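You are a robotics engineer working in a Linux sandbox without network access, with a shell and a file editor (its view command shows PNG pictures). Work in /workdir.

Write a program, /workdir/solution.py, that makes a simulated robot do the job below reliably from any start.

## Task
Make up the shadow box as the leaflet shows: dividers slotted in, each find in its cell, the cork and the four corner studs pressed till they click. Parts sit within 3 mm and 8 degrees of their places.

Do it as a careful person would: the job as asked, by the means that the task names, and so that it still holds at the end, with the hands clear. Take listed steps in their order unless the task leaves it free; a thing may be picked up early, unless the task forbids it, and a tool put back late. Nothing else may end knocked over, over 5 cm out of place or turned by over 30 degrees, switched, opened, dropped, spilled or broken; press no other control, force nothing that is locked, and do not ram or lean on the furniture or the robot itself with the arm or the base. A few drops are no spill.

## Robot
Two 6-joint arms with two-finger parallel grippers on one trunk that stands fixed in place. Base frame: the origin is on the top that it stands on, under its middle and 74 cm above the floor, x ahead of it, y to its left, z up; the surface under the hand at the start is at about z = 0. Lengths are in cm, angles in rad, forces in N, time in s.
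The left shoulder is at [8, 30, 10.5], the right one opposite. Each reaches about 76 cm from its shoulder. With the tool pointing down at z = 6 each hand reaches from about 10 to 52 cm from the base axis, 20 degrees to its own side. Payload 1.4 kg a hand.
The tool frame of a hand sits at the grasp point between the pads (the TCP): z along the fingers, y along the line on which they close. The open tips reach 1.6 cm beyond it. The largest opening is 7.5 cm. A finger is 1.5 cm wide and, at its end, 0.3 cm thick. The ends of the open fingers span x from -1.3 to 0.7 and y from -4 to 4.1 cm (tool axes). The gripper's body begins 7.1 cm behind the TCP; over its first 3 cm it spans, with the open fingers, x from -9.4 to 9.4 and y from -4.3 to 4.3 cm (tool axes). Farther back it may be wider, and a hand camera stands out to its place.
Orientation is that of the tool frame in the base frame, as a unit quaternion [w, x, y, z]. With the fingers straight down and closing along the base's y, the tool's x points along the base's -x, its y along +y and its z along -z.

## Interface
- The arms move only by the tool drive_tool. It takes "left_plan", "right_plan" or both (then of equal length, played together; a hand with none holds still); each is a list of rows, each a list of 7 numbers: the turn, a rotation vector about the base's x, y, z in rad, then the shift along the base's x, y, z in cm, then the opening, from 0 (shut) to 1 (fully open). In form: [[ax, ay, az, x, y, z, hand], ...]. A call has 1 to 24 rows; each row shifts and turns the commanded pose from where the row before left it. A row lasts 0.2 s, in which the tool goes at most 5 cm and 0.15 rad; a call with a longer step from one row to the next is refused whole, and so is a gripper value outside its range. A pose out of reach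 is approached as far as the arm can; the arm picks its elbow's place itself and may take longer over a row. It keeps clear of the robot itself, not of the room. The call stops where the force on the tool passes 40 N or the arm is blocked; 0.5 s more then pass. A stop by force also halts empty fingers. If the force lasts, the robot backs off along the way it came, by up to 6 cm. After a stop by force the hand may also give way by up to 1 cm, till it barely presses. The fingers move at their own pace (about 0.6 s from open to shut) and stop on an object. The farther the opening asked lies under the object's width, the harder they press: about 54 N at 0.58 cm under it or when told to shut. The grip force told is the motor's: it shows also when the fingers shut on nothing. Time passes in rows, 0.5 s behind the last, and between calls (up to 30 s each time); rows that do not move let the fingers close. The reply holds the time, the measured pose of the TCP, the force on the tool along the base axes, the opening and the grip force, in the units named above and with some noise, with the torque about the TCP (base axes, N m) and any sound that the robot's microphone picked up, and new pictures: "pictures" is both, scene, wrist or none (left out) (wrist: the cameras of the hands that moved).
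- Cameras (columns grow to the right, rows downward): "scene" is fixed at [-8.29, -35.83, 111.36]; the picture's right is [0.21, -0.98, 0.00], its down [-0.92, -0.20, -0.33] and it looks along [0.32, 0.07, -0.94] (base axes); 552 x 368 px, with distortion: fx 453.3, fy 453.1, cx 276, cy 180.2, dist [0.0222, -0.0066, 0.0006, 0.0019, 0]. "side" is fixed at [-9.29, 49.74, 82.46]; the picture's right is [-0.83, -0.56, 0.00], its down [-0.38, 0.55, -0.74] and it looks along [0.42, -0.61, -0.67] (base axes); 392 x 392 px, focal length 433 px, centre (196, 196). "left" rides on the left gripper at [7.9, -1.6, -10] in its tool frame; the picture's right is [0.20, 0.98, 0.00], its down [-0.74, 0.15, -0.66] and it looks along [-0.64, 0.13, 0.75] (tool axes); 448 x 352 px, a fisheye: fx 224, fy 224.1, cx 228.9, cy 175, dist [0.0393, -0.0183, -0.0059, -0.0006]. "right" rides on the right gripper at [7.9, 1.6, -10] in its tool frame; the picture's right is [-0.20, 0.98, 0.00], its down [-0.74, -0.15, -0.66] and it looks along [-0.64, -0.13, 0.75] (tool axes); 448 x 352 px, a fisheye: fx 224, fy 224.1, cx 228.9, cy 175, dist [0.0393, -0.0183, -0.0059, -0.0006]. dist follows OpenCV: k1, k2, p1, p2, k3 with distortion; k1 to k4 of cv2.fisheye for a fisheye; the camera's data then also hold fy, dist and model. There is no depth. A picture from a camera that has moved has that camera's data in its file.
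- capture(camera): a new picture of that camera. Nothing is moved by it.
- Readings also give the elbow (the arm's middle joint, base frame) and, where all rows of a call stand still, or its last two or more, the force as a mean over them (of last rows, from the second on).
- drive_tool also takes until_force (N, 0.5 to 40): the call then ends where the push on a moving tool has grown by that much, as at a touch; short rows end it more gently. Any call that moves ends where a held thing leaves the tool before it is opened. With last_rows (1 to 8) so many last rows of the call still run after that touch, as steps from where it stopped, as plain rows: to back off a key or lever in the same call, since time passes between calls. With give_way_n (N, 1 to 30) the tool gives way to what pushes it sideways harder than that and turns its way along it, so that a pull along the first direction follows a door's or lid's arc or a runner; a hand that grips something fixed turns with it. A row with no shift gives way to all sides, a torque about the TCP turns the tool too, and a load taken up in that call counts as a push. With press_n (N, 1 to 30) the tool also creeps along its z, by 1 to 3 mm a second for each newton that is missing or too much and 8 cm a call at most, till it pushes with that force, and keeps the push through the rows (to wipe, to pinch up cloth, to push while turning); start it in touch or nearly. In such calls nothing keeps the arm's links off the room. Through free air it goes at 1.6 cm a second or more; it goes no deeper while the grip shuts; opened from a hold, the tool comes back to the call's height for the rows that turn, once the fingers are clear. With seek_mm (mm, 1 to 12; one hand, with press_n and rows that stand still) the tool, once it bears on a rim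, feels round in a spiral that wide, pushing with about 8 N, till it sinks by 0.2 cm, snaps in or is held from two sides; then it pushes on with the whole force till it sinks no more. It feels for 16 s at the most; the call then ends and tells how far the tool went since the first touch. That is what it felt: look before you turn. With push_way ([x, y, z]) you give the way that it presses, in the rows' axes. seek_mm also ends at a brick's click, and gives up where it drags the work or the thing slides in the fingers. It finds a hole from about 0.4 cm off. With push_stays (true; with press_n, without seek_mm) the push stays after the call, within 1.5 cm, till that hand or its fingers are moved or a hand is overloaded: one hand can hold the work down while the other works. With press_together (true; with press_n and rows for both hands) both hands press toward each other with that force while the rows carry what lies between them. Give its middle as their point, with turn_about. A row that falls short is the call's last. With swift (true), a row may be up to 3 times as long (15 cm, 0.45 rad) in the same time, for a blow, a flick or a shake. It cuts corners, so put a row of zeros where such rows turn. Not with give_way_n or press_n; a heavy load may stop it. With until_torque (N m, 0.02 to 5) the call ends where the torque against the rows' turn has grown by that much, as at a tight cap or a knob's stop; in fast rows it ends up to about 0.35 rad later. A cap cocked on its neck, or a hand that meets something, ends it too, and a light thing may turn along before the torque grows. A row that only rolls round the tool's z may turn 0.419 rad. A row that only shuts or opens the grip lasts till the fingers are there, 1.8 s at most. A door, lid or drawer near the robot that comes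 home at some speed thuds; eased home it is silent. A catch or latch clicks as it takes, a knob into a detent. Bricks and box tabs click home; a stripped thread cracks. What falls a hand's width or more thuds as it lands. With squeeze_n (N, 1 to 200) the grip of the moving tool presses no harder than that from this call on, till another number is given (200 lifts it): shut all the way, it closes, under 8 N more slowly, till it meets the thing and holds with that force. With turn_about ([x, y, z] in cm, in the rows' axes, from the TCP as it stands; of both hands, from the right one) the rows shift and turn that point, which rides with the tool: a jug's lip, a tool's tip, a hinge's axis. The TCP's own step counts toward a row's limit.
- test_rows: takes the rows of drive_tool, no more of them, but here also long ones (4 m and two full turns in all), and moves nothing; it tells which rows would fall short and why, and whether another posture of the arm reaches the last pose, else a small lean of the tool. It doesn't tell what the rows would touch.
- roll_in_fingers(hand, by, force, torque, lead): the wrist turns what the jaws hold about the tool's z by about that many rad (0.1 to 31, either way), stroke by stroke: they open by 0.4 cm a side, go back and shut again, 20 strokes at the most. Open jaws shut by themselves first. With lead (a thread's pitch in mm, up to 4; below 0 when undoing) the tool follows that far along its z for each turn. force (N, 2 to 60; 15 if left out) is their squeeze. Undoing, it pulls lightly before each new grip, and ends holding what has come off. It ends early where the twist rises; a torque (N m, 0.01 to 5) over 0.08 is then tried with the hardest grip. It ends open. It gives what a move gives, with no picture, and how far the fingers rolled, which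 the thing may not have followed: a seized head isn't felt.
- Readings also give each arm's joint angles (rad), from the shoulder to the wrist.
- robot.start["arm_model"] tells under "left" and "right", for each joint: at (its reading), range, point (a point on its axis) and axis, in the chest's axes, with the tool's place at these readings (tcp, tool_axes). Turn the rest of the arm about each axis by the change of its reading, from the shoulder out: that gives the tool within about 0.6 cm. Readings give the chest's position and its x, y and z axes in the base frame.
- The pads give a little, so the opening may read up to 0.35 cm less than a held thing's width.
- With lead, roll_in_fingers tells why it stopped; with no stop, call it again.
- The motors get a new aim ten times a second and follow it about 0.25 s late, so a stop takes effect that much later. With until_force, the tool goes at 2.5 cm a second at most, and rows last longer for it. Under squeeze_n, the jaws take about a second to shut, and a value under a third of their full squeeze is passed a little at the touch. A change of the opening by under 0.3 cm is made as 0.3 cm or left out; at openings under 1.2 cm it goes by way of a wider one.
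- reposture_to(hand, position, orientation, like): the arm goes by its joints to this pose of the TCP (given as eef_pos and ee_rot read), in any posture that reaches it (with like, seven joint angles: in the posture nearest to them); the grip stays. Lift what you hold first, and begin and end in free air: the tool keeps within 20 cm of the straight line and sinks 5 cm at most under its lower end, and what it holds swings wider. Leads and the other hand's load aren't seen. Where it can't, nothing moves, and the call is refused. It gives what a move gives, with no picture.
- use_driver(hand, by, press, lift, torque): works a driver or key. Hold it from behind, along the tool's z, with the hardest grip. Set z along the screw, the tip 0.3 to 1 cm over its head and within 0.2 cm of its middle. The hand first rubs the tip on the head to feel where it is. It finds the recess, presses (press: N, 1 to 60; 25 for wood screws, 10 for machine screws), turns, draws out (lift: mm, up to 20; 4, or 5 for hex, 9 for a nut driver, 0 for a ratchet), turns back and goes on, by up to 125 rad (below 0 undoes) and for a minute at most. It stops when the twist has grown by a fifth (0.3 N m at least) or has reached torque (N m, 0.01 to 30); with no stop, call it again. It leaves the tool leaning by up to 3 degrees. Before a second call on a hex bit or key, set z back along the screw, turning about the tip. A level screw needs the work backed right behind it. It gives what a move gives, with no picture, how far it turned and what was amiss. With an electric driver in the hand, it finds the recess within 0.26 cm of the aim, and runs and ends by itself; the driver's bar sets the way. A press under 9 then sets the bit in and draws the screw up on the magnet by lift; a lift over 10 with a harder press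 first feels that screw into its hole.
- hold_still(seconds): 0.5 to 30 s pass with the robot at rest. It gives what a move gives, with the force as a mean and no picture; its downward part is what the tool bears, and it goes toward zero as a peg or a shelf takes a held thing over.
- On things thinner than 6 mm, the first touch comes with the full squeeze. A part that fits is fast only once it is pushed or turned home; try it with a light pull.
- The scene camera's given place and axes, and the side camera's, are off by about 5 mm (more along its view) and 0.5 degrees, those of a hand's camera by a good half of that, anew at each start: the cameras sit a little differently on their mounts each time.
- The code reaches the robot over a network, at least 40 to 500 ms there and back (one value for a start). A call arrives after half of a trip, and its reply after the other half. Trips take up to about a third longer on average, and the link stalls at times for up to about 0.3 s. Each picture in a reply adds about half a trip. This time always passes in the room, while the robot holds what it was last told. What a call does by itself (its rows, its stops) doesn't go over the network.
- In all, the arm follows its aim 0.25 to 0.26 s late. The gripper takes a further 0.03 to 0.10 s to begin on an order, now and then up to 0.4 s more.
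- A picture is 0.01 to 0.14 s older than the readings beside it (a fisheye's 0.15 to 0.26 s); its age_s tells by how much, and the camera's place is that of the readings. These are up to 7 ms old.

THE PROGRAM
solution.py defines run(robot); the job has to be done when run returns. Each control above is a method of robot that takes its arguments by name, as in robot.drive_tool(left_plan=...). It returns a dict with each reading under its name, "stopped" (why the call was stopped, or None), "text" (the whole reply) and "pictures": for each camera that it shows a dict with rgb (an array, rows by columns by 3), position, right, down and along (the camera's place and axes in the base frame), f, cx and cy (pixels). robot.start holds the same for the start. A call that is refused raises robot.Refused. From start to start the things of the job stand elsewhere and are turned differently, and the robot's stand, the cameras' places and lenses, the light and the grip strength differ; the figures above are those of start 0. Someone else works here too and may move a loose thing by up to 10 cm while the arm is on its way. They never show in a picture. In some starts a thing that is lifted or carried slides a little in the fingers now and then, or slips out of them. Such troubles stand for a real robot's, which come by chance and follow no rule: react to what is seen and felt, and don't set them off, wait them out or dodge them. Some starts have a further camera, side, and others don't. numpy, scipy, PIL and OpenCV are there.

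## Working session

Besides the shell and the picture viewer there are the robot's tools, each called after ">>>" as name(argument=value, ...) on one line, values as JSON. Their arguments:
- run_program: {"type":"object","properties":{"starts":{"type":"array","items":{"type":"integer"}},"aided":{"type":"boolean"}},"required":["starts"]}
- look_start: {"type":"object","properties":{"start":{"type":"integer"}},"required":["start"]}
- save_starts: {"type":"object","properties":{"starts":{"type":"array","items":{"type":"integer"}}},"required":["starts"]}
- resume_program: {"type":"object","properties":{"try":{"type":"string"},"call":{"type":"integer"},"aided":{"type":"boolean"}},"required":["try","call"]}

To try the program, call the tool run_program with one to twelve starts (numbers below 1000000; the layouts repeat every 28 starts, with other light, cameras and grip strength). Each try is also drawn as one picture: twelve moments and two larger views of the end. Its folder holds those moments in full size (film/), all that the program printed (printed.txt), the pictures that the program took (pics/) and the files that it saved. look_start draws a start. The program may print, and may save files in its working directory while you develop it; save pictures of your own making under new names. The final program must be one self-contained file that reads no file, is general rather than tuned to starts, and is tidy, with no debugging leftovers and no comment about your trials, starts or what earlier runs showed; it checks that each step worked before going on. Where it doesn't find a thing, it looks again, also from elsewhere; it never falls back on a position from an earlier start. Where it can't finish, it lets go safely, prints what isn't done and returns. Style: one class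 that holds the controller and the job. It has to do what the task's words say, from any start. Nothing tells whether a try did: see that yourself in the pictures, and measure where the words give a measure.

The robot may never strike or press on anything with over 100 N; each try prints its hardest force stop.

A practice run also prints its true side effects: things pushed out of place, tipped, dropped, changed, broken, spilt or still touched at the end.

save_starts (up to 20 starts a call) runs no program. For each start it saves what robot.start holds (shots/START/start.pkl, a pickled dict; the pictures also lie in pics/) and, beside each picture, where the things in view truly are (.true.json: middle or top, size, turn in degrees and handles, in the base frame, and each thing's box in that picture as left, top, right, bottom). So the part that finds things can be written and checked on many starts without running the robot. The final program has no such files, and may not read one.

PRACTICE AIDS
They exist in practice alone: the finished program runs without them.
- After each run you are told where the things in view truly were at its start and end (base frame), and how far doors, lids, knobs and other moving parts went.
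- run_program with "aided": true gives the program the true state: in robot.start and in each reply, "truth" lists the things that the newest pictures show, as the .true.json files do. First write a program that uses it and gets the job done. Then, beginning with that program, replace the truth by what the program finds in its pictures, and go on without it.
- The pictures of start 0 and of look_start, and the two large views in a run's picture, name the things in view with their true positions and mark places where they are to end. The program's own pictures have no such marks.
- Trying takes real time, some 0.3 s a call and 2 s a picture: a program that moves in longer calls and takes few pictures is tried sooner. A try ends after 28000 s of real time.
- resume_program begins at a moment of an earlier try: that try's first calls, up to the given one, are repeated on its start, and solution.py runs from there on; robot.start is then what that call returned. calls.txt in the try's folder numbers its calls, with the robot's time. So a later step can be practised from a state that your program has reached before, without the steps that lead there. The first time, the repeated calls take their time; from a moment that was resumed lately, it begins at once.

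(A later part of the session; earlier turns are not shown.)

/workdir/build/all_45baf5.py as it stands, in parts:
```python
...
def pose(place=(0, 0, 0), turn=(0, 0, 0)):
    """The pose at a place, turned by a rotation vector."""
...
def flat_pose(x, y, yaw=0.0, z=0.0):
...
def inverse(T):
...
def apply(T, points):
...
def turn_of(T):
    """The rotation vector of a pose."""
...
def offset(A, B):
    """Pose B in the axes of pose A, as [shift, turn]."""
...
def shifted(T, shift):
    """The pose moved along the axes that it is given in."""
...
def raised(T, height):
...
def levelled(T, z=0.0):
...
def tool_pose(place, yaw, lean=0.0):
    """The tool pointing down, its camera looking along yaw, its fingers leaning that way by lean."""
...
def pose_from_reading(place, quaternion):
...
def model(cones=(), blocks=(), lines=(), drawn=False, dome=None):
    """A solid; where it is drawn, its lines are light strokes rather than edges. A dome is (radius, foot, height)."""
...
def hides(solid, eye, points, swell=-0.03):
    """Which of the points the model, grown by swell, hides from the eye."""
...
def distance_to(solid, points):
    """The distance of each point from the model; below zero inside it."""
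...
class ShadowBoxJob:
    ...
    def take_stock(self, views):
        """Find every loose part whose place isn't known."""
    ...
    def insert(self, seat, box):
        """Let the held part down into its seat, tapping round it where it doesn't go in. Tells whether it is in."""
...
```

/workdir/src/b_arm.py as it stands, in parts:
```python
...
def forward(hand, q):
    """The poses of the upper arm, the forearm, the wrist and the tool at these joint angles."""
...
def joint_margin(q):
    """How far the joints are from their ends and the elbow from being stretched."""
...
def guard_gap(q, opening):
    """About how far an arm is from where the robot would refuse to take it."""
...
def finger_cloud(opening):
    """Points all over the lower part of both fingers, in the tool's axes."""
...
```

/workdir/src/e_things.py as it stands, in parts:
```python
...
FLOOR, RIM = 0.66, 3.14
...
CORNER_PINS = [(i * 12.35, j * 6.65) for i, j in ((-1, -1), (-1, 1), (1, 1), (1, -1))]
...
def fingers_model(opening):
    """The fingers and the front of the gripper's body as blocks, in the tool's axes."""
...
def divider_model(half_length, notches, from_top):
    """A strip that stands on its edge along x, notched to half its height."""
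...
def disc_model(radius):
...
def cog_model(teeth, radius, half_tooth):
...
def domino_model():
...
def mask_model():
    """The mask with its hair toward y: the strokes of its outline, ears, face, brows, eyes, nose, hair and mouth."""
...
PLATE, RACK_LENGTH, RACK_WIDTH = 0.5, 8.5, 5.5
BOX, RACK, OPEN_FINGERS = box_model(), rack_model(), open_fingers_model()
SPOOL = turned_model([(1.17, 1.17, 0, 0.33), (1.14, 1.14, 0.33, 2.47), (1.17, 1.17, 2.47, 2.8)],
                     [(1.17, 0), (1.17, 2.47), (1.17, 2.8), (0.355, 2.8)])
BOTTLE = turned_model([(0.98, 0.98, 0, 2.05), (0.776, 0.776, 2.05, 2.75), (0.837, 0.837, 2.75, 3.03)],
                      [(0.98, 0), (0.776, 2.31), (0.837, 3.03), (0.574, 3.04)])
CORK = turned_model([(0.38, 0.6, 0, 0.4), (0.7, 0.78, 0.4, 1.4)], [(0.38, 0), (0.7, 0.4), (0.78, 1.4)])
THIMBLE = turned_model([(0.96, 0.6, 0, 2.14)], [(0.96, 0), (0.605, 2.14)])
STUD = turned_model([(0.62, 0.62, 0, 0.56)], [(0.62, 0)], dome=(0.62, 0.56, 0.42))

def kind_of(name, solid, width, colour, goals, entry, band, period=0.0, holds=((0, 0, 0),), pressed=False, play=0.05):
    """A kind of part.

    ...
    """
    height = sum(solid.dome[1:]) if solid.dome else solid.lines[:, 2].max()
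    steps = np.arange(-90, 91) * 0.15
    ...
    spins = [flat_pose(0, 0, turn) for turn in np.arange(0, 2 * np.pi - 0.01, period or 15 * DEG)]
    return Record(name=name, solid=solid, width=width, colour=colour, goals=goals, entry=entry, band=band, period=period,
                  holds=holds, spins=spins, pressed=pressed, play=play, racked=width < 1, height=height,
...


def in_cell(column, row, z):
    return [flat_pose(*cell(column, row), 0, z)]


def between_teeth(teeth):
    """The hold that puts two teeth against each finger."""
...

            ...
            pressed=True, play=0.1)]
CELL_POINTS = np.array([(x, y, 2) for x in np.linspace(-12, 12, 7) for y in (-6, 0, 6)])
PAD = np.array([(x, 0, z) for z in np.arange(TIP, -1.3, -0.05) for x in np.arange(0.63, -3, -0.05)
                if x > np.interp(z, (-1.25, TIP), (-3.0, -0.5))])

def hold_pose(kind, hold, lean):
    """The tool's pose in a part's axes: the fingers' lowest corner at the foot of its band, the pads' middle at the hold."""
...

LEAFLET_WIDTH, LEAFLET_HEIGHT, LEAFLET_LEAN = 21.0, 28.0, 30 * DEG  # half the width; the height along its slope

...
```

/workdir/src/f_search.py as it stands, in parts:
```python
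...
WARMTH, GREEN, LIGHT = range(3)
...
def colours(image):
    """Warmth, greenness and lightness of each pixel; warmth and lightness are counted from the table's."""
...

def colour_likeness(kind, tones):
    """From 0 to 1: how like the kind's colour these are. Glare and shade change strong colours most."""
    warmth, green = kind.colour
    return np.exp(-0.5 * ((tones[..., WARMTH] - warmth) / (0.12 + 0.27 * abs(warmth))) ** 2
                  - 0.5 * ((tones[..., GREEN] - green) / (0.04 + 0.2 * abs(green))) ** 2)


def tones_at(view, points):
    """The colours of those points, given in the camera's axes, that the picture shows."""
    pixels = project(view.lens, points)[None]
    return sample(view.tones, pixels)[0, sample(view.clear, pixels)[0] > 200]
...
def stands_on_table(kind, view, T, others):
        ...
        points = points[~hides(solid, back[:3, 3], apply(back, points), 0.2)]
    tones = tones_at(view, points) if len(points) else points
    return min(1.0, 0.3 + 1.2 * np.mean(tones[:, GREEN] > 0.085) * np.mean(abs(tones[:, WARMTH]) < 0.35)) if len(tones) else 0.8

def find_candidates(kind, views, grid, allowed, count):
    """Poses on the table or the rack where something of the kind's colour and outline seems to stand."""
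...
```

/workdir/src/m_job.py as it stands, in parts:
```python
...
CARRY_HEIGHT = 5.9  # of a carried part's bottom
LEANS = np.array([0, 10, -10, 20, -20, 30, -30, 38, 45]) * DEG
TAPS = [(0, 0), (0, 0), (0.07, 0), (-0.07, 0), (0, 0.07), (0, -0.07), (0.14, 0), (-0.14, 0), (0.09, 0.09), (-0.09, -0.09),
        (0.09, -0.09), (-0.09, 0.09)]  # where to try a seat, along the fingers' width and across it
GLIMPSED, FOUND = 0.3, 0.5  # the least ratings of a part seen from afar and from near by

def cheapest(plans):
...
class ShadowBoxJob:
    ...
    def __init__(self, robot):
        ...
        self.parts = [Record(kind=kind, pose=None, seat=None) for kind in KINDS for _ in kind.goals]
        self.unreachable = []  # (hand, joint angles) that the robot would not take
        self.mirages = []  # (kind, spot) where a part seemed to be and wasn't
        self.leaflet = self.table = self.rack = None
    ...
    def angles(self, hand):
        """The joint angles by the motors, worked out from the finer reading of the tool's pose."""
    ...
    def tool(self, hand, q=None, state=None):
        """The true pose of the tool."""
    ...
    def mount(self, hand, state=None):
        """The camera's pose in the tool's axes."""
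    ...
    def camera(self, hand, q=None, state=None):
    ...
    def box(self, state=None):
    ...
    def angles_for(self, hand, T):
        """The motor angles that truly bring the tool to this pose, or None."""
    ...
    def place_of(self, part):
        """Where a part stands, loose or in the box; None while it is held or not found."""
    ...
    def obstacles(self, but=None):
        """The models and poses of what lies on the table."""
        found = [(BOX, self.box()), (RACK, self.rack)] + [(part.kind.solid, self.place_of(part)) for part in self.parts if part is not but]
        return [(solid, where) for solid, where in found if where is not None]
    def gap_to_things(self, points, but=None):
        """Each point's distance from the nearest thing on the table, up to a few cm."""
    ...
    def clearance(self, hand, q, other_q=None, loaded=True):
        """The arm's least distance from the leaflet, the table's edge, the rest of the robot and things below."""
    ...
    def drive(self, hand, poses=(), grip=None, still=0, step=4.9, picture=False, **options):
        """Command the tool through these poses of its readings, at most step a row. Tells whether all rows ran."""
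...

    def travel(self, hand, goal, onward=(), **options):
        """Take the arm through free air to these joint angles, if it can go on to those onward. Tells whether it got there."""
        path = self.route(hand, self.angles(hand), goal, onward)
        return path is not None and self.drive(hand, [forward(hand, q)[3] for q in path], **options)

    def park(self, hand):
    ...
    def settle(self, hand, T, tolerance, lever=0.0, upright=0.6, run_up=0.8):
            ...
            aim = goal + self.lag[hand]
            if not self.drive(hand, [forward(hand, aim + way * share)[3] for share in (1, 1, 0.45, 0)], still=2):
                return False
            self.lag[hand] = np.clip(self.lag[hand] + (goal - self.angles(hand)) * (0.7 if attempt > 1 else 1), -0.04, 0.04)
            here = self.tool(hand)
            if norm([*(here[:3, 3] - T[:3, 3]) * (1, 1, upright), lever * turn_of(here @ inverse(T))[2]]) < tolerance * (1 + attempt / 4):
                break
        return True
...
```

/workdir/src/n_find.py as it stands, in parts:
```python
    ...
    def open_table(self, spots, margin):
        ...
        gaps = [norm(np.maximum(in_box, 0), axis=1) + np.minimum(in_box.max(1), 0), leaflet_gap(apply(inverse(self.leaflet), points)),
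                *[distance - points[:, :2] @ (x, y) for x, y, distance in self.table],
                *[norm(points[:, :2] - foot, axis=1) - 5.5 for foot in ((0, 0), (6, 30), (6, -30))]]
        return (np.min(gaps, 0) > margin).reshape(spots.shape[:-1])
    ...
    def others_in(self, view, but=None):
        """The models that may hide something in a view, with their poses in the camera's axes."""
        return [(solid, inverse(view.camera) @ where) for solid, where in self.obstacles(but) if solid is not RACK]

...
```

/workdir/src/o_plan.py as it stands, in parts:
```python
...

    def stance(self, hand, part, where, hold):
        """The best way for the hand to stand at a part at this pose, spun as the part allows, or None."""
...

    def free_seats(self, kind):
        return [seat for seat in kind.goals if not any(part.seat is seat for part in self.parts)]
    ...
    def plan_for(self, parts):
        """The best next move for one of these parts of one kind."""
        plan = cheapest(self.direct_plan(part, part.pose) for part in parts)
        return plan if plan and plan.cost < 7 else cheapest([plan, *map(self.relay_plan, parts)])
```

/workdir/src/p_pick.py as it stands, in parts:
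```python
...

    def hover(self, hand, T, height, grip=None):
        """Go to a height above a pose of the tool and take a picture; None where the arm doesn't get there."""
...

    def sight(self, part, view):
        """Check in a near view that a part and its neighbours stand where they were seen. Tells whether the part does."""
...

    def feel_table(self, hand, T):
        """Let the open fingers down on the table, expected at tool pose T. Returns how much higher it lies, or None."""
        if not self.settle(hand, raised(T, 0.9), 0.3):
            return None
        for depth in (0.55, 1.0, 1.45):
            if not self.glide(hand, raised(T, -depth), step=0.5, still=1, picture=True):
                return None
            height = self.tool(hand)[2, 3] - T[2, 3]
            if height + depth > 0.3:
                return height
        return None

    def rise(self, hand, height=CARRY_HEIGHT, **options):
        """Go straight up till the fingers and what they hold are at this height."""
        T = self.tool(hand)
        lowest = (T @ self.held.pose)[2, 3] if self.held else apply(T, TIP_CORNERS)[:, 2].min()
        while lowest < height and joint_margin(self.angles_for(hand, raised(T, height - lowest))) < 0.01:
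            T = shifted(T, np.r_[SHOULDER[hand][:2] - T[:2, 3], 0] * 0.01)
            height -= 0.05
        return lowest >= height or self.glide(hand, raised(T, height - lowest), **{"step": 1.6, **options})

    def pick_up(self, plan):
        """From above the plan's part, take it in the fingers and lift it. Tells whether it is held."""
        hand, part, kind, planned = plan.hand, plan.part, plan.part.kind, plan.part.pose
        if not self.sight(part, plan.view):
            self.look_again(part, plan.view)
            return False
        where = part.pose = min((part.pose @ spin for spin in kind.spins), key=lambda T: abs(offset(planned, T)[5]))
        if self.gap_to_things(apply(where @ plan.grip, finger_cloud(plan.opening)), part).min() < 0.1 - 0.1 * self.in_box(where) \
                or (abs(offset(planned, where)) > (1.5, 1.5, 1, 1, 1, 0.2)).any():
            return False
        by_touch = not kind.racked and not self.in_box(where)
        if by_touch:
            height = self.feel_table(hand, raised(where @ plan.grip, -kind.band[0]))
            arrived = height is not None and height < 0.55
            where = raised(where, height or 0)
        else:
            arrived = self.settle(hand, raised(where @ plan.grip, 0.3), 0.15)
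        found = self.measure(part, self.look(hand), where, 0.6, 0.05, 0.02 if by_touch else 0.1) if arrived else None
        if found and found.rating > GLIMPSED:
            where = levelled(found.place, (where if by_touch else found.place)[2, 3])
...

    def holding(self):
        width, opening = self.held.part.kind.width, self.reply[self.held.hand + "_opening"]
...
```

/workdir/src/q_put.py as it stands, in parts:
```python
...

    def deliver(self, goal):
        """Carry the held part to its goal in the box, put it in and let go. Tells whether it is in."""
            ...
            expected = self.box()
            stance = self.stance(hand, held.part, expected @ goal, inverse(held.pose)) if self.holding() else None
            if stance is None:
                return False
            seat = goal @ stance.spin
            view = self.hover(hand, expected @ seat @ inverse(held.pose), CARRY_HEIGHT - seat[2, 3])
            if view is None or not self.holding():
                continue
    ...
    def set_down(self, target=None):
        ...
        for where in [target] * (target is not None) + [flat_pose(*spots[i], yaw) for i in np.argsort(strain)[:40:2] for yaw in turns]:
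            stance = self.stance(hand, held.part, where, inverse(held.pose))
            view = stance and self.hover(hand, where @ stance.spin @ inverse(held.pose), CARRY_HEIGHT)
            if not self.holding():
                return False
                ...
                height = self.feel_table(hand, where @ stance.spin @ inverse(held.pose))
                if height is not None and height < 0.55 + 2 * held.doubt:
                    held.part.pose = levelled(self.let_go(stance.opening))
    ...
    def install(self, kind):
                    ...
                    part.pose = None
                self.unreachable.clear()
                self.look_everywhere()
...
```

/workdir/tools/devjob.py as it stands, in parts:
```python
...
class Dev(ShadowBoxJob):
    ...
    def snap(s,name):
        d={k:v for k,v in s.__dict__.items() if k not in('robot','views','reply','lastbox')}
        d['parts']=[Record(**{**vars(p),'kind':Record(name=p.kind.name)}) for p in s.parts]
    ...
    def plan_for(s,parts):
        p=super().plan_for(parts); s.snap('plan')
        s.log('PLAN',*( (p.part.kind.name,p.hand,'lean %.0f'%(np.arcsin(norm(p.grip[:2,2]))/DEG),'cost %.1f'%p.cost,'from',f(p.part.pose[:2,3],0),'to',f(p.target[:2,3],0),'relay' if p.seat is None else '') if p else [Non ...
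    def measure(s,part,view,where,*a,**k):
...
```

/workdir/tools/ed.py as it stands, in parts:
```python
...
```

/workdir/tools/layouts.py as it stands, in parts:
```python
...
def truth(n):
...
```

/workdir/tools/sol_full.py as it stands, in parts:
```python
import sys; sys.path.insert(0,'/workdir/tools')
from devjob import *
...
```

```bash
cd /workdir/tools; cat > /tmp/e.py <<'EOF'
import sys; sys.path.insert(0,'/workdir/tools')
from ed import *
between('src/e_things.py','def kind_of(','    height = sum(','''def kind_of(name, solid, colours, goals, entry, band, holds, period=0.0, pressed=False, play=0.1, bright=False):
    """A kind of part.

    Its colour, as (warmth, greenness), lies between a pale and a strong one; a bright part is lighter than the table.
    Its goals are its bottom's poses in the box. It meets what takes it at the height entry, where it may be off by play.
    The fingers take it by the band between two heights, at one of its holds (width, x, y, the tool's yaw).
    Its period is the least turn that leaves it as it was; a round part has none.
    """
    width = holds[0][0]
''')
between('src/e_things.py','    return Record(name=name','def in_cell','''    return Record(name=name, solid=solid, colours=np.array(colours), goals=goals, entry=entry, band=band, holds=holds, period=period,
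                  spins=spins, pressed=pressed, play=play, bright=bright, racked=width < 1, height=height,
                  radius=norm(plane[gap < 0.1], axis=1).max(), face=plane[gap < -min(0.3, 0.35 * width)] + (0, 0, height),
                  around=plane[(gap > 0.35) & (gap < 0.8), :2])


''')
between('src/e_things.py','def between_teeth','CELL_POINTS =','''def across(width, teeth=np.inf):
    """The one hold of a round part; on a cog it puts two teeth against each finger."""
    return [(width, 0, 0, 2 * np.pi * 0.1 / teeth + np.pi / 2)]


WOOD = (0.4, 0.07), (0.6, 0.09)
KINDS = [  # in the leaflet's order
    kind_of("long divider", divider_model(12.13, (-6, 0, 6), True), WOOD, [flat_pose(0, 0, 0, FLOOR)], RIM, (1.3, 2.55),
            [(0.4, -4.2, 0, 0), (0.4, 1.6, 0, 0)], np.pi, play=0.05),
    kind_of("short divider", divider_model(6.41, (0,), False), WOOD, [flat_pose(x, 0, np.pi / 2, FLOOR) for x in (-6, 0, 6)],
            RIM, (1.3, 2.55), [(0.4, -2.2, 0, 0)], np.pi, play=0.05),
    kind_of("bottle", BOTTLE, ((-0.35, -0.07), (-1.3, -0.11)), in_cell(2, 1, FLOOR), 1.29, (1.0, 2.0), across(2.0), play=0.05),
    kind_of("teal spool", SPOOL, ((-0.7, 0.34), (-1.05, 0.51)), in_cell(3, -1, FLOOR), 2.52, (1.5, 2.8), across(2.35)),
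    kind_of("red spool", SPOOL, ((0.8, -0.37), (1.25, -0.54)), in_cell(0, 1, FLOOR), 2.52, (1.5, 2.8), across(2.35)),
    kind_of("cork", CORK, ((0.62, 0.12), (0.8, 0.12)), in_cell(2, 1, FLOOR + 2.6), FLOOR + 3.1, (0.7, 1.4), across(1.6), pressed=True),
    kind_of("large bead", disc_model(1.46), ((0.5, -0.02), (1.5, 0.11)), in_cell(0, -1, 2.13), 4.1, (0.1, 0.8), across(3.0)),
    kind_of("large cog", cog_model(14, 1.66, 0.18), ((0.5, 0.14), (1.0, 0.29)), in_cell(3, 1, 2.13), 4.1, (0.1, 0.8),
            across(3.35, 14), 2 * np.pi / 14),
    kind_of("small bead", disc_model(1.0), ((0.0, 0.28), (0.12, 0.55)), in_cell(0, -1, 2.93), 4.1, (0.15, 0.8), across(2.1)),
    kind_of("small cog", cog_model(10, 1.12, 0.16), ((-0.08, 0.01), (0.0, 0.02)), in_cell(3, 1, 2.93), 4.1, (0.15, 0.8),
            across(2.25, 10), 2 * np.pi / 10, bright=True),
    kind_of("thimble", THIMBLE, ((-0.08, 0.02), (0.06, 0.04)), in_cell(2, -1, 1.56), 2.96, (0.3, 1.1), across(1.75)),
    kind_of("domino", domino_model(), ((-0.07, 0.02), (0.18, 0.04)), in_cell(1, -1, 2.2), 2.42, (0.35, 0.9),
            [(2.2, 0, 0, np.pi / 2), (4.4, 0, 0, 0)], np.pi, bright=True),
    kind_of("mask", mask_model(), ((0.05, 0.01), (0.24, 0.02)), in_cell(1, 1, 2.31), 2.78, (0.1, 0.9),
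            [(3.1, 0, -0.37, -np.pi / 2), (3.1, 0, -0.37, np.pi / 2), (4.5, 0, 0, 0), (4.5, 0, 0, np.pi)], 2 * np.pi),
    kind_of("corner stud", STUD, ((0.5, 0.17), (1.35, 0.38)), [flat_pose(*pin, 0, RIM) for pin in CORNER_PINS], 3.7, (0.15, 0.6),
            across(1.25), pressed=True)]
''')
between('src/e_things.py','def hold_pose','LEAFLET_WIDTH, LEAFLET_HEIGHT','''def hold_pose(kind, hold, lean, aside=0.0):
    """The tool's pose in a part's axes: the fingers' lowest corner at the foot of its band, the pads' middle aside from the hold."""
    T = tool_pose((0, 0, 0), 0, lean)
    pad = apply(T, PAD)
    lift = kind.band[0] - pad[:, 2].min()
    touching = pad[pad[:, 2] + lift < min(kind.band[1], kind.band[0] + 0.8)]
    return flat_pose(*hold[1:]) @ shifted(T, (aside - touching[:, 0].mean(), 0, lift))


@lru_cache(maxsize=None)
def grips_of(index):
    """All ways to grip a part of one of the kinds, the handiest first; each has a price and the tool's pose in the part's axes."""
    kind = KINDS[index]
    grips = [Record(width=hold[0], pose=hold_pose(kind, hold, lean, aside),
                    price=4 * lean ** 2 + 4 * abs(aside) + 1.5 * (hold[0] > kind.holds[0][0]))
             for hold in kind.holds for lean in LEANS for aside in ((0,) if kind.racked or abs(lean) > 0.55 else (0, 0.55, -0.55))]
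    return sorted(grips, key=lambda grip: grip.price)


''')
sub('src/e_things.py','CELL_POINTS =','LEANS = np.array([0, 10, -10, 20, -20, 30, -30, 38, -38, 45]) * DEG\nCELL_POINTS =')
sub('src/m_job.py','LEANS = np.array([0, 10, -10, 20, -20, 30, -30, 38, 45]) * DEG\n','')
sub('src/e_things.py','BOX, RACK, OPEN_FINGERS =','FEET = model([(0, 0, 5, 5, 0, 4)], [(6, y, 3.6, 10.1, 0, 0.4) for y in (-30, 30)])  # of the mast and the arms\nBOX, RACK, OPEN_FINGERS =')
between('src/f_search.py','def colour_likeness','def tones_at','''def colour_likeness(kind, tones):
    """From 0 to 1: how like the kind's colour these are, which glare pales and shade strengthens."""
    scale = (0.12, 0.04) + 0.07 * abs(kind.colours.mean(0))
    pale, strong = kind.colours / scale
    seen, way = tones[..., :LIGHT] / scale - pale, strong - pale
    miss = seen - np.clip(seen @ way / (way @ way), 0, 1)[..., None] * way
    return np.exp(-0.5 * (miss ** 2).sum(-1))


''')
between('src/f_search.py','    tones = tones_at(view, points) if len(points) else points','def find_candidates','''    tones, top = (tones_at(view, some) if len(some) else some for some in (points, apply(T, kind.face)))
    if not (len(tones) and len(top)):
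        return 0.8
    lighter = np.clip((np.median(top[:, LIGHT]) - np.median(tones[:, LIGHT]) + 0.3) / 0.4, 0.3, 1) if kind.bright else 1
    return lighter * min(1.0, 0.3 + 1.2 * np.mean(tones[:, GREEN] > 0.085) * np.mean(abs(tones[:, WARMTH]) < 0.35))


''')
EOF
python /tmp/e.py; grep -n "\.width\|\.colour\b\|hold_pose\|\.holds" ../src/*.py | grep -v e_things; python show.py 019_start20 1.6 0 2 $(python - <<'EOF'
import sys; sys.path.insert(0,'/workdir/tools')
from replay import *
job=job_at('019_start20',100); C=calls_of('019_start20'); out=[]
for n in range(1,55):
    if C[n][2].get('pictures'):
        v=view_at(job,'019_start20',n); out.append((job.shows(v.camera,v,np.array([[6,-38,0],[6,-22,0],[9,-30,0.]])).sum(),n))
print(*[n for _,n in sorted(out)[-2:]])
EOF
)
```

```text
../src/o_plan.py:7:        blank = self.blank_view(hand, kind.width) if in_box else None
../src/o_plan.py:14:                cost += max(0.0, 1.5 - min(guard_gap(q, kind.width + 2) for q in ends)) ** 2
../src/o_plan.py:26:                gap = self.gap_to_things(apply(T, finger_cloud(kind.width + spare)), part).min()
../src/o_plan.py:29:                    best = Record(cost=total, spin=spin, opening=kind.width + spare)
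../src/o_plan.py:38:                for hold in (hold_pose(part.kind, each, lean) for each in part.kind.holds):
../src/p_pick.py:98:        width, opening = self.held.part.kind.width, self.reply[self.held.hand + "_opening"]
../src/q_put.py:9:        fingers = [(fingers_model(kind.width - 0.1), eye)]
```

View /workdir/v/a.png

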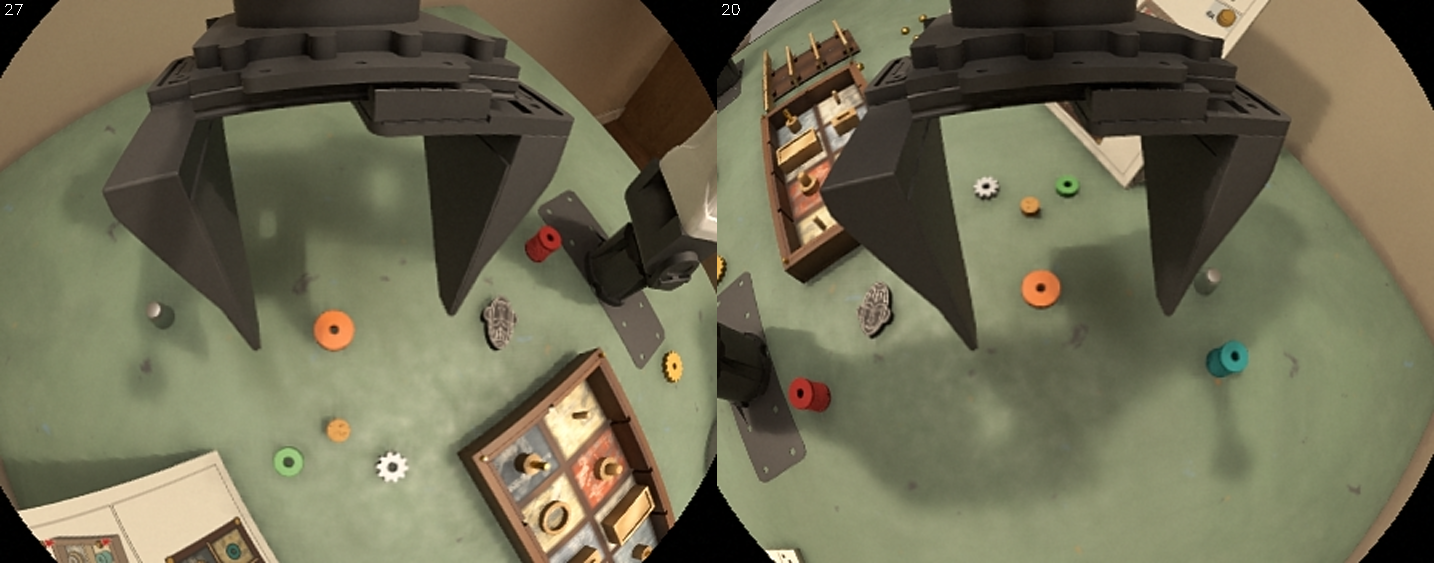

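```bash
cd /workdir/tools; cat > /tmp/p.py <<'EOF'
import sys; sys.path.insert(0,'/workdir/tools')
from replay import *
for run in ('019_start22','019_start15'):
    C=calls_of(run); aim={h:pose_from_reading(C[0][2][h+'_eef_pos'],C[0][2][h+'_ee_rot']) for h in HANDS}; shown=0; errs={h:[] for h in HANDS}; k0=0
    for n,(name,k,r) in enumerate(C):
        if name!='drive_tool': continue
        h='left' if 'left_plan' in k else 'right'; T=aim[h].copy()
        for row in k[h+'_plan']: T[:3,:3]=pose(turn=row[:3])[:3,:3]@T[:3,:3]; T[:3,3]+=row[3:6]
        R=pose_from_reading(r[h+'_eef_pos'],r[h+'_ee_rot'])
        if 'out of reach' in r['text']:
            if shown<2: print(n,len(k[h+'_plan']),r['stopped'],[l for l in r['text'].split('\n') if 'reach' in l]); shown+=1
            if len(errs[h])>3 and k0<9: print('  ',h,n,len(errs[h]),np.mean(errs[h],0).round(2)); errs[h]=[]; k0+=1
            aim[h]=R
        else:
            aim[h]=T
            if R[2,3]>6: errs[h].append(np.r_[R[:3,3]-T[:3,3],turn_of(R@inverse(T))*100])
EOF
python /tmp/p.py
```

```text
838 6 None ["left hand out of reach, approached as far as the arm can: row 1 (row 1: the arm would meet the robot's body; short by 3.3 cm and 0.0 rad)"]
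   left 838 161 [ 0.13 -0.17 -0.01 -0.01 -0.21 -0.03]
875 6 None ["left hand out of reach, approached as far as the arm can: row 1 (row 1: the arm would meet the robot's body; short by 3.4 cm and 0.0 rad)"]
   left 875 4 [ 0.01  0.01 -0.29  0.08  0.62 -0.54]
   right 909 72 [-0.09  0.1  -0.1  -0.12  0.16 -0.  ]
   left 1041 13 [-0.1   0.01 -0.13  0.17  0.24 -0.27]
   right 1096 12 [-0.04  0.07 -0.6  -0.04  0.33  0.12]
   left 1228 13 [-0.04  0.16 -0.14  0.03  0.2  -0.17]
   left 1264 4 [ 0.02  0.04 -0.16  0.23  0.45 -0.05]
   left 1275 6 [-0.06  0.05 -0.16 -0.04  0.13  0.01]
   left 1285 4 [-0.03  0.02 -0.21  0.77  0.52 -0.17]
186 4 None ["left hand out of reach, approached as far as the arm can: row 2 (row 2: the arm would meet the robot's body; short by 0.3 cm and 0.0 rad)"]
   left 186 66 [-0.01  0.03 -0.13  0.19  0.1   0.39]
192 4 None ["left hand out of reach, approached as far as the arm can: row 3 (row 3: the arm would meet the robot's body; short by 0.4 cm and 0.0 rad)"]
   left 197 4 [ 0.02  0.2  -0.95  0.47  0.31  0.12]
   left 210 4 [-0.    0.22 -0.8   1.    0.14 -0.19]
   left 221 4 [-0.05  0.14 -0.72  1.21  0.31  0.14]
```

```bash
cd /workdir/tools; cat > /tmp/e.py <<'EOF'
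import sys; sys.path.insert(0,'/workdir/tools')
from ed import *
sub('src/e_things.py','[(6, y, 3.6, 10.1, 0, 0.4) for','[(6, y, 3.6, 10.1, 0, 0.2) for')
sub('src/e_things.py','''@lru_cache(maxsize=None)
def grips_of(index):
    """All ways to grip a part of one of the kinds, the handiest first; each has a price and the tool's pose in the part's axes."""
    kind = KINDS[index]
''','''def grips_of(kind):
    """All ways to grip a part, the handiest first; each has a width, a price and the tool's pose in the part's axes."""
''')
sub('src/e_things.py','LEAFLET_WIDTH, LEAFLET_HEIGHT','GRIPS = {kind.name: grips_of(kind) for kind in KINDS}\nLEAFLET_WIDTH, LEAFLET_HEIGHT')
sub('src/e_things.py','abs(lean) > 0.55','lean > 0.55')
sub('src/m_job.py','found = [(BOX, self.box()), (RACK, self.rack)] + [(part.kind.solid, self.place_of(part)) for part in self.parts if part is not but]',
 'found = [(BOX, self.box()), (RACK, self.rack), (FEET, np.eye(4))]\n        found += [(part.kind.solid, self.place_of(part)) for part in self.parts if part is not but]')
sub('src/n_find.py','if solid is not RACK]','if solid is not RACK and solid is not FEET]')
sub('src/n_find.py','''*[distance - points[:, :2] @ (x, y) for x, y, distance in self.table],
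                *[norm(points[:, :2] - foot, axis=1) - 5.5 for foot in ((0, 0), (6, 30), (6, -30))]]''','''*[distance - points[:, :2] @ (x, y) for x, y, distance in self.table], distance_to(FEET, points + (0, 0, 0.1))]''')
sub('src/m_job.py','''        self.unreachable = []  # (hand, joint angles) that the robot would not take
''','''        self.shunned = []  # (hand, joint angles, price) of stances that didn't work
        self.stances = {}  # those worked out for the plan in the making
''')
sub('src/m_job.py','''        path = self.route(hand, self.angles(hand), goal, onward)
        return path is not None and self.drive(hand, [forward(hand, q)[3] for q in path], **options)''','''        if grip is not None and grip < self.grip[hand] - 0.3:
            self.drive(hand, grip=grip)
        path = self.route(hand, self.angles(hand), goal, onward)
        return path is not None and self.drive(hand, [forward(hand, q)[3] for q in path], grip, **options)''')
sub('src/m_job.py','def travel(self, hand, goal, onward=(), **options):','def travel(self, hand, goal, onward=(), grip=None, **options):')
sub('src/m_job.py','''            if not self.drive(hand, [forward(hand, aim + way * share)[3] for share in (1, 1, 0.45, 0)], still=2):
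                return False
''','''            if not self.drive(hand, [forward(hand, aim + way * share)[3] for share in (1, 1, 0.45, 0)], still=2):
                if self.reply["stopped"]:
                    return False
                self.drive(hand, [forward(hand, aim)[3]], still=2)
                return norm(offset(T, self.tool(hand))[:3]) < 0.5 + tolerance
''')
between('src/o_plan.py','    def stance(','    def free_seats','''    def stance(self, hand, part, where, grip):
        """The best way for the hand to stand at a part at this pose, spun as the part allows, or None.

        The hand comes from straight above or, where the robot's body is in the way, slantwise along the fingers' width.
        """
        kind, in_box, options = part.kind, self.in_box(where), []
        blank = self.blank_view(hand, grip.width) if in_box else None
        for spin in kind.spins:
            T = where @ spin @ grip.pose
            low = self.angles_for(hand, raised(T, -0.3))
            slack = guard_gap(low, grip.width + 1.3) if joint_margin(low) > 0.04 else -1
            for lead in (0, 3, -3) if slack > -0.5 else ():
                lift = np.array([lead * T[1, 1], -lead * T[0, 1], CARRY_HEIGHT - where[2, 3]])
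                high = self.angles_for(hand, shifted(T, lift + (0, 0, 0.3)))
                margin = min(joint_margin(low), joint_margin(high))
                least = min(slack, guard_gap(high, grip.width + 1.3)) if margin > 0.04 else -1
                if least > -0.5:
                    cost = 0.06 / margin + 0.15 * low[5] ** 2 + 0.5 * (low[4] - np.pi / 2) ** 2 + 3 * max(0.0, 1.5 - least) ** 2
                    cost += 0.1 * abs(lead) + sum(price for side, q, price in self.shunned if side == hand and norm(q - low) < 0.3)
                    if in_box:
                        cost += 0.3 / (0.03 + self.shows(T @ self.mount(hand), blank, apply(self.box(), CELL_POINTS)).mean())
                    options.append(Record(cost=cost, spin=spin, low=T, lift=lift, ends=(low, high), tight=least < 1.5))
                if in_box or kind.racked or self.held or least > 1.2 or (margin <= 0.04 and slack > 3):
                    break
        best = None
        for option in sorted(options, key=lambda each: each.cost):
            if option.cost > (best.cost if best else UNREACHABLE):
                break
            room = min(self.clearance(hand, q, PARKED, loaded=False) for q in option.ends)
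            if room > 0.2:
                self.fit_fingers(option, part, grip, in_box)
                option.cost += max(0.0, 1.5 - room) + (0 if in_box else 3 * self.hidden_share(hand, option.low, kind, where))
                best = cheapest([best, option.cost < UNREACHABLE and option])
        return best

    def fit_fingers(self, stance, part, grip, in_box):
        """Give a stance the opening that best keeps the fingers off other things, and add what that costs."""
        choices = []
        for spare, price in ((2.0, 3 * stance.tight), (1.3, 0.2), (0.8, 0.6)):
            fingers = apply(stance.low, finger_cloud(grip.width + spare))
            if stance.lift[:2].any():
                fingers = np.vstack([fingers + stance.lift * share for share in (0, 0.2, 0.4)])
            gap = self.gap_to_things(fingers, part).min()
            choices.append((price + 3 * max(0.0, 0.45 - gap) if gap > (0.05 if in_box else 0.2) else UNREACHABLE, grip.width + spare))
            if gap > 0.45 and price < 1:
                break
        stance.cost, stance.opening = stance.cost + min(choices)[0], min(choices)[1]

    def hidden_share(self, hand, T, kind, where):
        """How much of a part the box hides from the camera of a tool at this pose."""
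        back = inverse(self.box())
        return hides(BOX, (back @ T @ self.mount(hand))[:3, 3], apply(back @ where, kind.face[::3] * (1, 1, 0.7))).mean()

    def known_stance(self, hand, part, where, grip):
        key = hand, id(part), where.tobytes(), id(grip)
        if key not in self.stances:
            self.stances[key] = self.stance(hand, part, where, grip)
        return self.stances[key]

    def plans_between(self, part, source, targets, hands=HANDS):
        """The best plan that takes a part from the source pose to one of the target poses with one hand, or None."""
        best = None
        for grip in GRIPS[part.kind.name]:
            if best and best.cost < grip.price + 1.5:
                break
            for hand in hands:
                pick = self.known_stance(hand, part, source, grip)
                if pick and not (best and best.cost < grip.price + pick.cost + 0.3):
                    for index, target in enumerate(targets):
                        put = self.known_stance(hand, part, target, grip)
                        best = cheapest([best, put and Record(
                            cost=grip.price + pick.cost + put.cost, part=part, hand=hand, pick=pick, width=grip.width,
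                            grip=pick.spin @ grip.pose, index=index, target=target, seat=None)])
        return best

''')
sub('src/o_plan.py','''        plan = cheapest(self.direct_plan(part, part.pose) for part in parts)
''','''        self.stances.clear()
        plan = cheapest(self.direct_plan(part, part.pose) for part in parts)
''')
sub('src/m_job.py','GLIMPSED, FOUND =','UNREACHABLE = 100  # the cost of a stance that can\'t be taken\nGLIMPSED, FOUND =')
between('src/p_pick.py','    def hover(','    def sight(','''    def hover(self, hand, stance, grip=None):
        """Go above a stance and take a picture; None where the arm doesn't get there."""
        self.park(OTHER[hand])
        view = self.look_from(hand, self.angles_for(hand, shifted(stance.low, stance.lift)), grip, stance.ends[:1])
        if view is None and (self.held is None or self.holding()):
            self.shun(hand, stance, UNREACHABLE)
        return view

    def shun(self, hand, stance, price):
        """Make a stance that didn't work, and those like it, dearer."""
        self.shunned.append((hand, stance.ends[0], price))

    def approach(self, parts):
        """Plan the next move for one of these parts and go above it. Returns the plan with a picture, or None."""
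        for _ in range(10):
            plan = self.plan_for(parts)
            if plan is None:
                break
            plan.view = self.hover(plan.hand, plan.pick, plan.pick.opening)
            if plan.view:
                return plan
        return None

''')
between('src/p_pick.py','    def feel_table(','    def holding(','''    def feel_table(self, hand, T):
        """Let the fingers or what they hold down on the table, expected at tool pose T. Returns how much higher it lies, or None."""
        if not self.settle(hand, raised(T, 1.1), 0.3):
            return None
        for depth in (0.55, 1.0, 1.45):
            moved = self.glide(hand, raised(T, -depth), step=0.5, still=1, picture=True)
            height = self.tool(hand)[2, 3] - T[2, 3]
            if height + depth > 0.3 or not moved:
                return height if moved or height < 0.3 else None
        return None

    def rise(self, hand, lead=(0, 0), **options):
        """Go up, and aside by lead, till the fingers and what they hold are clear of what lies on the table."""
        T, height = shifted(self.tool(hand), (*lead, 0)), CARRY_HEIGHT
        lowest = (T @ self.held.pose)[2, 3] if self.held else apply(T, TIP_CORNERS)[:, 2].min()
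        while lowest < height and joint_margin(self.angles_for(hand, raised(T, height - lowest))) < 0.01:
            T = shifted(T, np.r_[SHOULDER[hand][:2] - T[:2, 3], 0] * 0.01)
            height -= 0.05
        options = {"step": 1.6, **options}
        if lowest >= height or self.glide(hand, raised(T, height - lowest), **options):
            return True
        away = T[:2, 3] - min([(0, 0), *[SHOULDER[side][:2] for side in HANDS]], key=lambda foot: norm(T[:2, 3] - foot))
        return not self.reply["stopped"] and self.glide(hand, shifted(T, (*away * 2.5 / norm(away), height - lowest)), **options)

    def pick_up(self, plan):
        """From above the plan's part, take it in the fingers and lift it. Tells whether it is held."""
        hand, part, kind, planned = plan.hand, plan.part, plan.part.kind, plan.part.pose
        if not self.sight(part, plan.view):
            self.shun(hand, plan.pick, 1)
            self.look_again(part, plan.view)
            return False
        where = part.pose = min((part.pose @ spin for spin in kind.spins), key=lambda T: abs(offset(planned, T)[5]))
        if self.gap_to_things(apply(where @ plan.grip, finger_cloud(plan.pick.opening)), part).min() < 0.1 - 0.1 * self.in_box(where) \\
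                or (abs(offset(planned, where)) > (1.5, 1.5, 1, 1, 1, 0.2)).any():
            return False
        where = self.straddle(plan, where)
        if where is not None and self.settle(hand, where @ plan.grip, 0.1, upright=1) and self.close_on(plan, where):
            part.pose = None
            self.rise(hand, plan.pick.lift[:2], step=0.9 if kind.racked else 1.6, still=1, picture=True)
            if self.holding():
                self.fit_held(self.look(hand))
            return self.holding()
        self.shun(hand, plan.pick, 2)
        self.drive(hand, grip=plan.pick.opening)
        self.rise(hand, plan.pick.lift[:2])
        return False

    def straddle(self, plan, where):
        """Bring the open fingers down beside a part seen at this pose. Returns its pose as felt and seen there, or None."""
        hand, part, kind = plan.hand, plan.part, plan.part.kind
        by_touch = not kind.racked and not self.in_box(where)
        if by_touch:
            height = self.feel_table(hand, raised(where @ plan.grip, -kind.band[0]))
            if height is None:
                return None
            sight = plan.view.camera[:3, 3] - where[:3, 3]
            where = shifted(where, height * sight / sight[2])
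        elif not self.settle(hand, raised(where @ plan.grip, 0.3), 0.15):
            return None
        found = self.measure(part, self.look(hand), where, 0.6 + 0.4 * by_touch, 0.05, 0.02 if by_touch else 0.1)
        if found.rating > GLIMPSED:
            where = levelled(found.place, (where if by_touch else found.place)[2, 3])
        between = abs(offset(self.tool(hand), where @ plan.grip)[1]) < (plan.pick.opening - plan.width) / 2 + 0.25
        return where if between and (found.rating > GLIMPSED or by_touch) else None

    def close_on(self, plan, where):
        """Shut the fingers on a part at this pose. Tells whether they hold something of its width."""
        hand, kind = plan.hand, plan.part.kind
        self.drive(hand, grip=0, still=2, squeeze_n=200 if kind.pressed or kind.racked else 25)
        ideal = inverse(plan.grip)
        shift = (inverse(self.tool(hand)) @ where)[:3, 3] - ideal[:3, 3]
        self.held = Record(part=plan.part, hand=hand, width=plan.width, pose=shifted(ideal, shift * (1, 0, 1)), doubt=0.0)
        if not self.holding():
            self.held = None
        return self.held is not None

''')
sub('src/p_pick.py','width, opening = self.held.part.kind.width,','width, opening = self.held.width,')
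sub('src/q_put.py','fingers_model(kind.width - 0.1)','fingers_model(held.width - 0.1)')
sub('src/q_put.py','''            stance = self.stance(hand, held.part, expected @ goal, inverse(held.pose)) if self.holding() else None
''','''            stance = self.stance_with_load(expected @ goal) if self.holding() else None
''')
sub('src/q_put.py','''            view = self.hover(hand, expected @ seat @ inverse(held.pose), CARRY_HEIGHT - seat[2, 3])
''','''            view = self.hover(hand, stance)
''')
sub('src/q_put.py','''    def deliver(self, goal):''','''    def stance_with_load(self, where):
        """The best way for the hand to stand with the held part at this pose, or None."""
        return self.stance(self.held.hand, self.held.part, where, Record(width=self.held.width, pose=inverse(self.held.pose)))

    def deliver(self, goal):''')
sub('src/q_put.py','''            stance = self.stance(hand, held.part, where, inverse(held.pose))
            view = stance and self.hover(hand, where @ stance.spin @ inverse(held.pose), CARRY_HEIGHT)
''','''            stance = self.stance_with_load(where)
            view = stance and self.hover(hand, stance)
''')
sub('src/q_put.py','if height is not None and height < 0.55 + 2 * held.doubt:','if height is not None:')
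sub('src/q_put.py','self.unreachable.clear()','self.shunned.clear()')
sub('tools/devjob.py',"if k not in('robot','views','reply','lastbox')","if k not in('robot','views','reply','lastbox','stances')")
sub('tools/devjob.py',"'cost %.1f'%p.cost,","'cost %.1f'%p.cost,'w%.1f/%.1f lead %.0f gap %.1f'%(p.width,p.pick.opening,norm(p.pick.lift[:2]),min(guard_gap(q,p.pick.opening) for q in p.pick.ends)),")
EOF
python /tmp/e.py; cat plantest.py
```

```text
import sys; sys.path.insert(0,'/workdir/tools')
from findtest import *
import glob
def studs_of(job,n):
    """rough stud places from the scene picture"""
    return []
for n in map(int,sys.argv[1:]):
    t=time.process_time(); R=Fake(n); job=ShadowBoxJob(R); job.views=[job.look(k) for k in list(job.reply['pictures'])]; job.map_room()
    tr={}
    for f in glob.glob(f'/workdir/shots/{n}/pics/*true.json'):
        d=json.load(open(f)); d=d if isinstance(d,list) else d.get('things',d)
        for x in d: tr[(x['name'],round(x['centre'][0]),round(x['centre'][1]))]=x
    tr=list(tr.values()); b=[x for x in tr if x['name']=='shadow box'][0]
    job.state[BOX_STATE]=*b['centre'][:2],b['yaw']*DEG,0
    job.table=np.array([[1,0,75.],[-1,0,20],[0,1,90],[0,-1,90]])
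    out=[]
    for k in KINDS:
        xs=[x for x in tr if NAME.get(x['name'],x['name'])==k.name]
        for p,x in zip([p for p in job.parts if p.kind is k],xs): p.pose=flat_pose(*x['centre'][:2],x['yaw']*DEG,x['foot_top_z'][0])
    sd=[p.pose for p in job.parts if p.kind.name=='short divider' and p.pose is not None]
    if len(sd)==3:
        ld=job.parts[0].pose; c=np.mean([s[:2,3] for s in sd],0); sd.sort(key=lambda s:norm(s[:2,3]-ld[:2,3])); u=sd[0][:2,3]-sd[2][:2,3]; job.rack=flat_pose(*(c+u/4),yaw_of(sd[0]))
    for k in KINDS:
        for it in range(12):
            ps=[p for p in job.parts if p.kind is k and p.seat is None and p.pose is not None]
            if not ps: break
            pl=job.plan_for(ps)
            if pl is None: out.append(k.name.upper()+'!'+str(ps[0].pose[:2,3].round())); break
            lean=np.arcsin(norm(pl.grip[:2,2]))/DEG
            out.append(f"{pl.hand[0]}{lean:.0f}"+('*'+k.name if pl.seat is None else '')+(f'({k.name} {pl.cost:.0f})' if pl.cost>6 else ''))
            if pl.seat is None: pl.part.pose=pl.target
            else: pl.part.seat=pl.seat
    print(n,'box %.0f,%.0f,%.0f'%(*b['centre'][:2],b['yaw']),'cpu %.0f'%(time.process_time()-t),' '.join(out),flush=True)
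```

```bash
cd /workdir/tools; python - <<'EOF'
import sys; sys.path.insert(0,'/workdir/tools')
from ed import *
sub('tools/plantest.py',"""(f'({k.name} {pl.cost:.0f})' if pl.cost>6 else '')""","""(f'({k.name} c{pl.cost:.0f} g{min(guard_gap(q,pl.pick.opening) for q in pl.pick.ends):.1f} w{pl.width} L{norm(pl.pick.lift[:2]):.0f})' if pl.cost>7 or pl.pick.tight else '')""")
sub('tools/plantest.py',"' '.join(out)","' '.join(o for o in out if len(o)>3)")
EOF
(python plantest.py 0 1 2 3 4 5 6 7 8 9 10 11 12 13 > /tmp/a.txt 2>&1 &  python plantest.py 14 15 16 17 18 19 20 21 22 23 24 25 26 27 > /tmp/b.txt 2>&1; wait); cat /tmp/a.txt /tmp/b.txt | sed 's/box [-0-9,]* //'
```

```text
0 cpu 3 
1 cpu 3 
2 cpu 4 r20(domino c4 g1.2 w2.2 L0) r20*mask(mask c5 g1.1 w3.1 L0)
3 cpu 3 l0(small cog c1 g1.5 w2.25 L0) l0(domino c2 g1.3 w2.2 L0)
4 cpu 4 r30(small cog c10 g0.4 w2.25 L0) r20*mask
5 cpu 9 r20(thimble c4 g1.2 w1.75 L3) r0*mask(mask c5 g1.3 w4.5 L0)
6 cpu 4 
7 cpu 4 r0*mask
8 cpu 4 
9 cpu 5 r10*mask
10 cpu 5 r20*mask(mask c9 g0.3 w3.1 L3)
11 cpu 4 r20(domino c6 g0.6 w2.2 L0)
12 cpu 2 
13 cpu 6 r20*mask
14 cpu 5 r10(teal spool c2 g1.1 w2.35 L0) r20*mask
15 cpu 4 
16 cpu 3 
17 cpu 4 r20(thimble c3 g1.2 w1.75 L0)
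18 cpu 11 r20*domino r10*mask
19 cpu 3 l20(red spool c3 g1.2 w2.35 L0)
20 cpu 6 r10(large cog c6 g1.0 w3.35 L0)
21 cpu 4 
22 cpu 4 r10(large cog c4 g1.3 w3.35 L0)
23 cpu 4 
24 cpu 5 r20(large cog c4 g1.4 w3.35 L0)
25 cpu 3 
26 cpu 3 
27 cpu 3 
```

```bash
cd /workdir/tools; cat > stocktest.py <<'EOF'
# stocktest.py RUN... : redo take_stock on a run's survey, against the truth
from caltest import *
from layouts import truth,NAME
from multiprocessing import Pool
def one(run):
    last=[n for n,t,k,h in log_of(run) if t.startswith('STOCK')][0]; job=load(run,last); d=pickle.load(open(snaps(run)[0][1],'rb'))
    if run=='019_start21': job.calibrate([v for v in job.views if 30<=v.n<=52])
    else: job.state,job.covariance=d['state'],d['covariance']
    job.leaflet,job.table,job.rack=d['leaflet'],d['table'],d['rack']; views=[v for v in job.views if v.hand]
    for v in views: v.camera=job.camera(v.hand,v.q)
    log={}; old=job.assign
    def assign(parts,rated):
        if rated: log[parts[0].kind.name]=sorted([r for r,_ in rated])[::-1]
        return old(parts,rated)
    job.assign=assign; t=time.process_time(); job.take_stock(views); tr=truth(int(run.split('start')[1])%28); s=f'{run} cpu {time.process_time()-t:.0f}'
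    for k in KINDS:
        xs=[x for x in tr if NAME.get(x['name'],x['name'])==k.name]; e=[]; n=len(k.goals)
        for p in job.parts:
            if p.kind is not k: continue
            if p.pose is None: e.append('NONE')
            elif xs and 'stud' not in k.name:
                x=min(xs,key=lambda x:norm(p.pose[:2,3]-x['centre'][:2])); miss=norm(p.pose[:2,3]-x['centre'][:2])
                if miss>2: e.append('off %.0f at %.0f,%.0f'%(miss,*p.pose[:2,3]))
        r=log[k.name]+[0]
        if e or r[n-1]<.6 or r[n]>r[n-1]-.15: s+=f' | {k.name} '+' '.join(e)+' '+','.join('%.2f'%x for x in r[max(0,n-2):n+1])
    return s
if __name__=='__main__':
    runs=[os.path.basename(d) for a in sys.argv[1:] for d in sorted(glob.glob(f'/workdir/runs/{a}*'))]
    with Pool(2,maxtasksperchild=1) as P:
        for s in P.imap(one,runs): print(s,flush=True)
EOF
time python stocktest.py 017 018 019
```

```text
017_start1 cpu 34
017_start10 cpu 24 | long divider  0.88,0.73 | short divider  0.84,0.84,0.83
017_start11 cpu 29 | short divider  0.91,0.90,0.81 | domino  0.69,0.59
017_start17 cpu 25 | short divider off 2 at 32,27 off 2 at 37,27 off 2 at 28,27 0.88,0.87,0.84 | red spool off 2 at 28,-40 0.96,0.00 | large bead off 3 at 40,-45 0.95,0.54 | large cog off 2 at 12,-43 0.98,0.18 | small bead off 2 at 43,-14 0.92,0.15 | small cog off 2 at 45,13 0.95,0.00 | mask off 2 at 36,-26 1.28,0.26
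017_start4 cpu 25 | short divider  0.95,0.90,0.86
017_start5 cpu 25 | short divider  0.93,0.92,0.83 | bottle off 3 at 52,-44 0.73,0.32 | large bead off 2 at 39,-20 0.95,0.00 | domino off 3 at 37,-30 0.95,0.14
018_start1 cpu 34 | long divider  0.87,0.76
018_start3 cpu 26 | short divider  0.86,0.85,0.82 | small bead  0.92,0.92 | thimble  0.64,0.60 | mask  0.63,0.52
019_start12 cpu 25 | long divider  0.82,0.81 | short divider  0.79,0.75,0.66 | bottle off 2 at 30,-44 0.86,0.00 | cork off 2 at 37,-45 0.94,0.75 | large bead off 3 at 8,-48 0.99,0.00 | large cog off 2 at 18,-49 0.94,0.23 | small bead off 4 at 42,-61 0.69,0.17 | mask off 3 at 45,-48 1.13,0.55 | corner stud  0.83,0.83,0.75
019_start13 cpu 24
019_start14 cpu 30 | short divider  0.91,0.87,0.86 | bottle off 2 at 34,-43 0.85,0.14 | red spool off 2 at 38,-48 0.89,0.00 | large bead off 2 at 39,-42 0.82,0.00 | large cog off 2 at 27,-45 1.00,0.46 | small bead off 2 at 38,-29 0.99,0.16 | thimble off 2 at 28,-51 0.79,0.00 | domino  0.55,0.37
019_start15 cpu 24 | short divider off 2 at 33,50 0.89,0.88,0.63 | bottle off 2 at 44,17 0.74,0.13 | large cog off 2 at 24,-12 0.95,0.37 | small bead off 2 at 36,-18 0.92,0.00 | small cog off 2 at 44,3 0.97,0.49 | domino off 2 at 22,-19 0.90,0.19 | mask off 2 at 36,-1 1.17,0.55
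019_start16 cpu 26 | short divider  0.89,0.83,0.80
019_start18 cpu 25 | long divider  0.88,0.88 | short divider  0.84,0.84,0.81
019_start19 cpu 25 | short divider  0.89,0.84,0.72
019_start20 cpu 33 | long divider  0.82,0.75
019_start21 cpu 39 | teal spool off 2 at 12,-13 0.89,0.00 | large bead off 2 at 6,-15 0.88,0.00 | large cog off 2 at 51,-12 0.61,0.55 | mask off 2 at 40,-11 0.76,0.46
019_start22 cpu 30 | short divider  0.85,0.80,0.73 | mask  0.65,0.58
real	4m54.275s
user	9m2.188s
sys	0m10.171s
```

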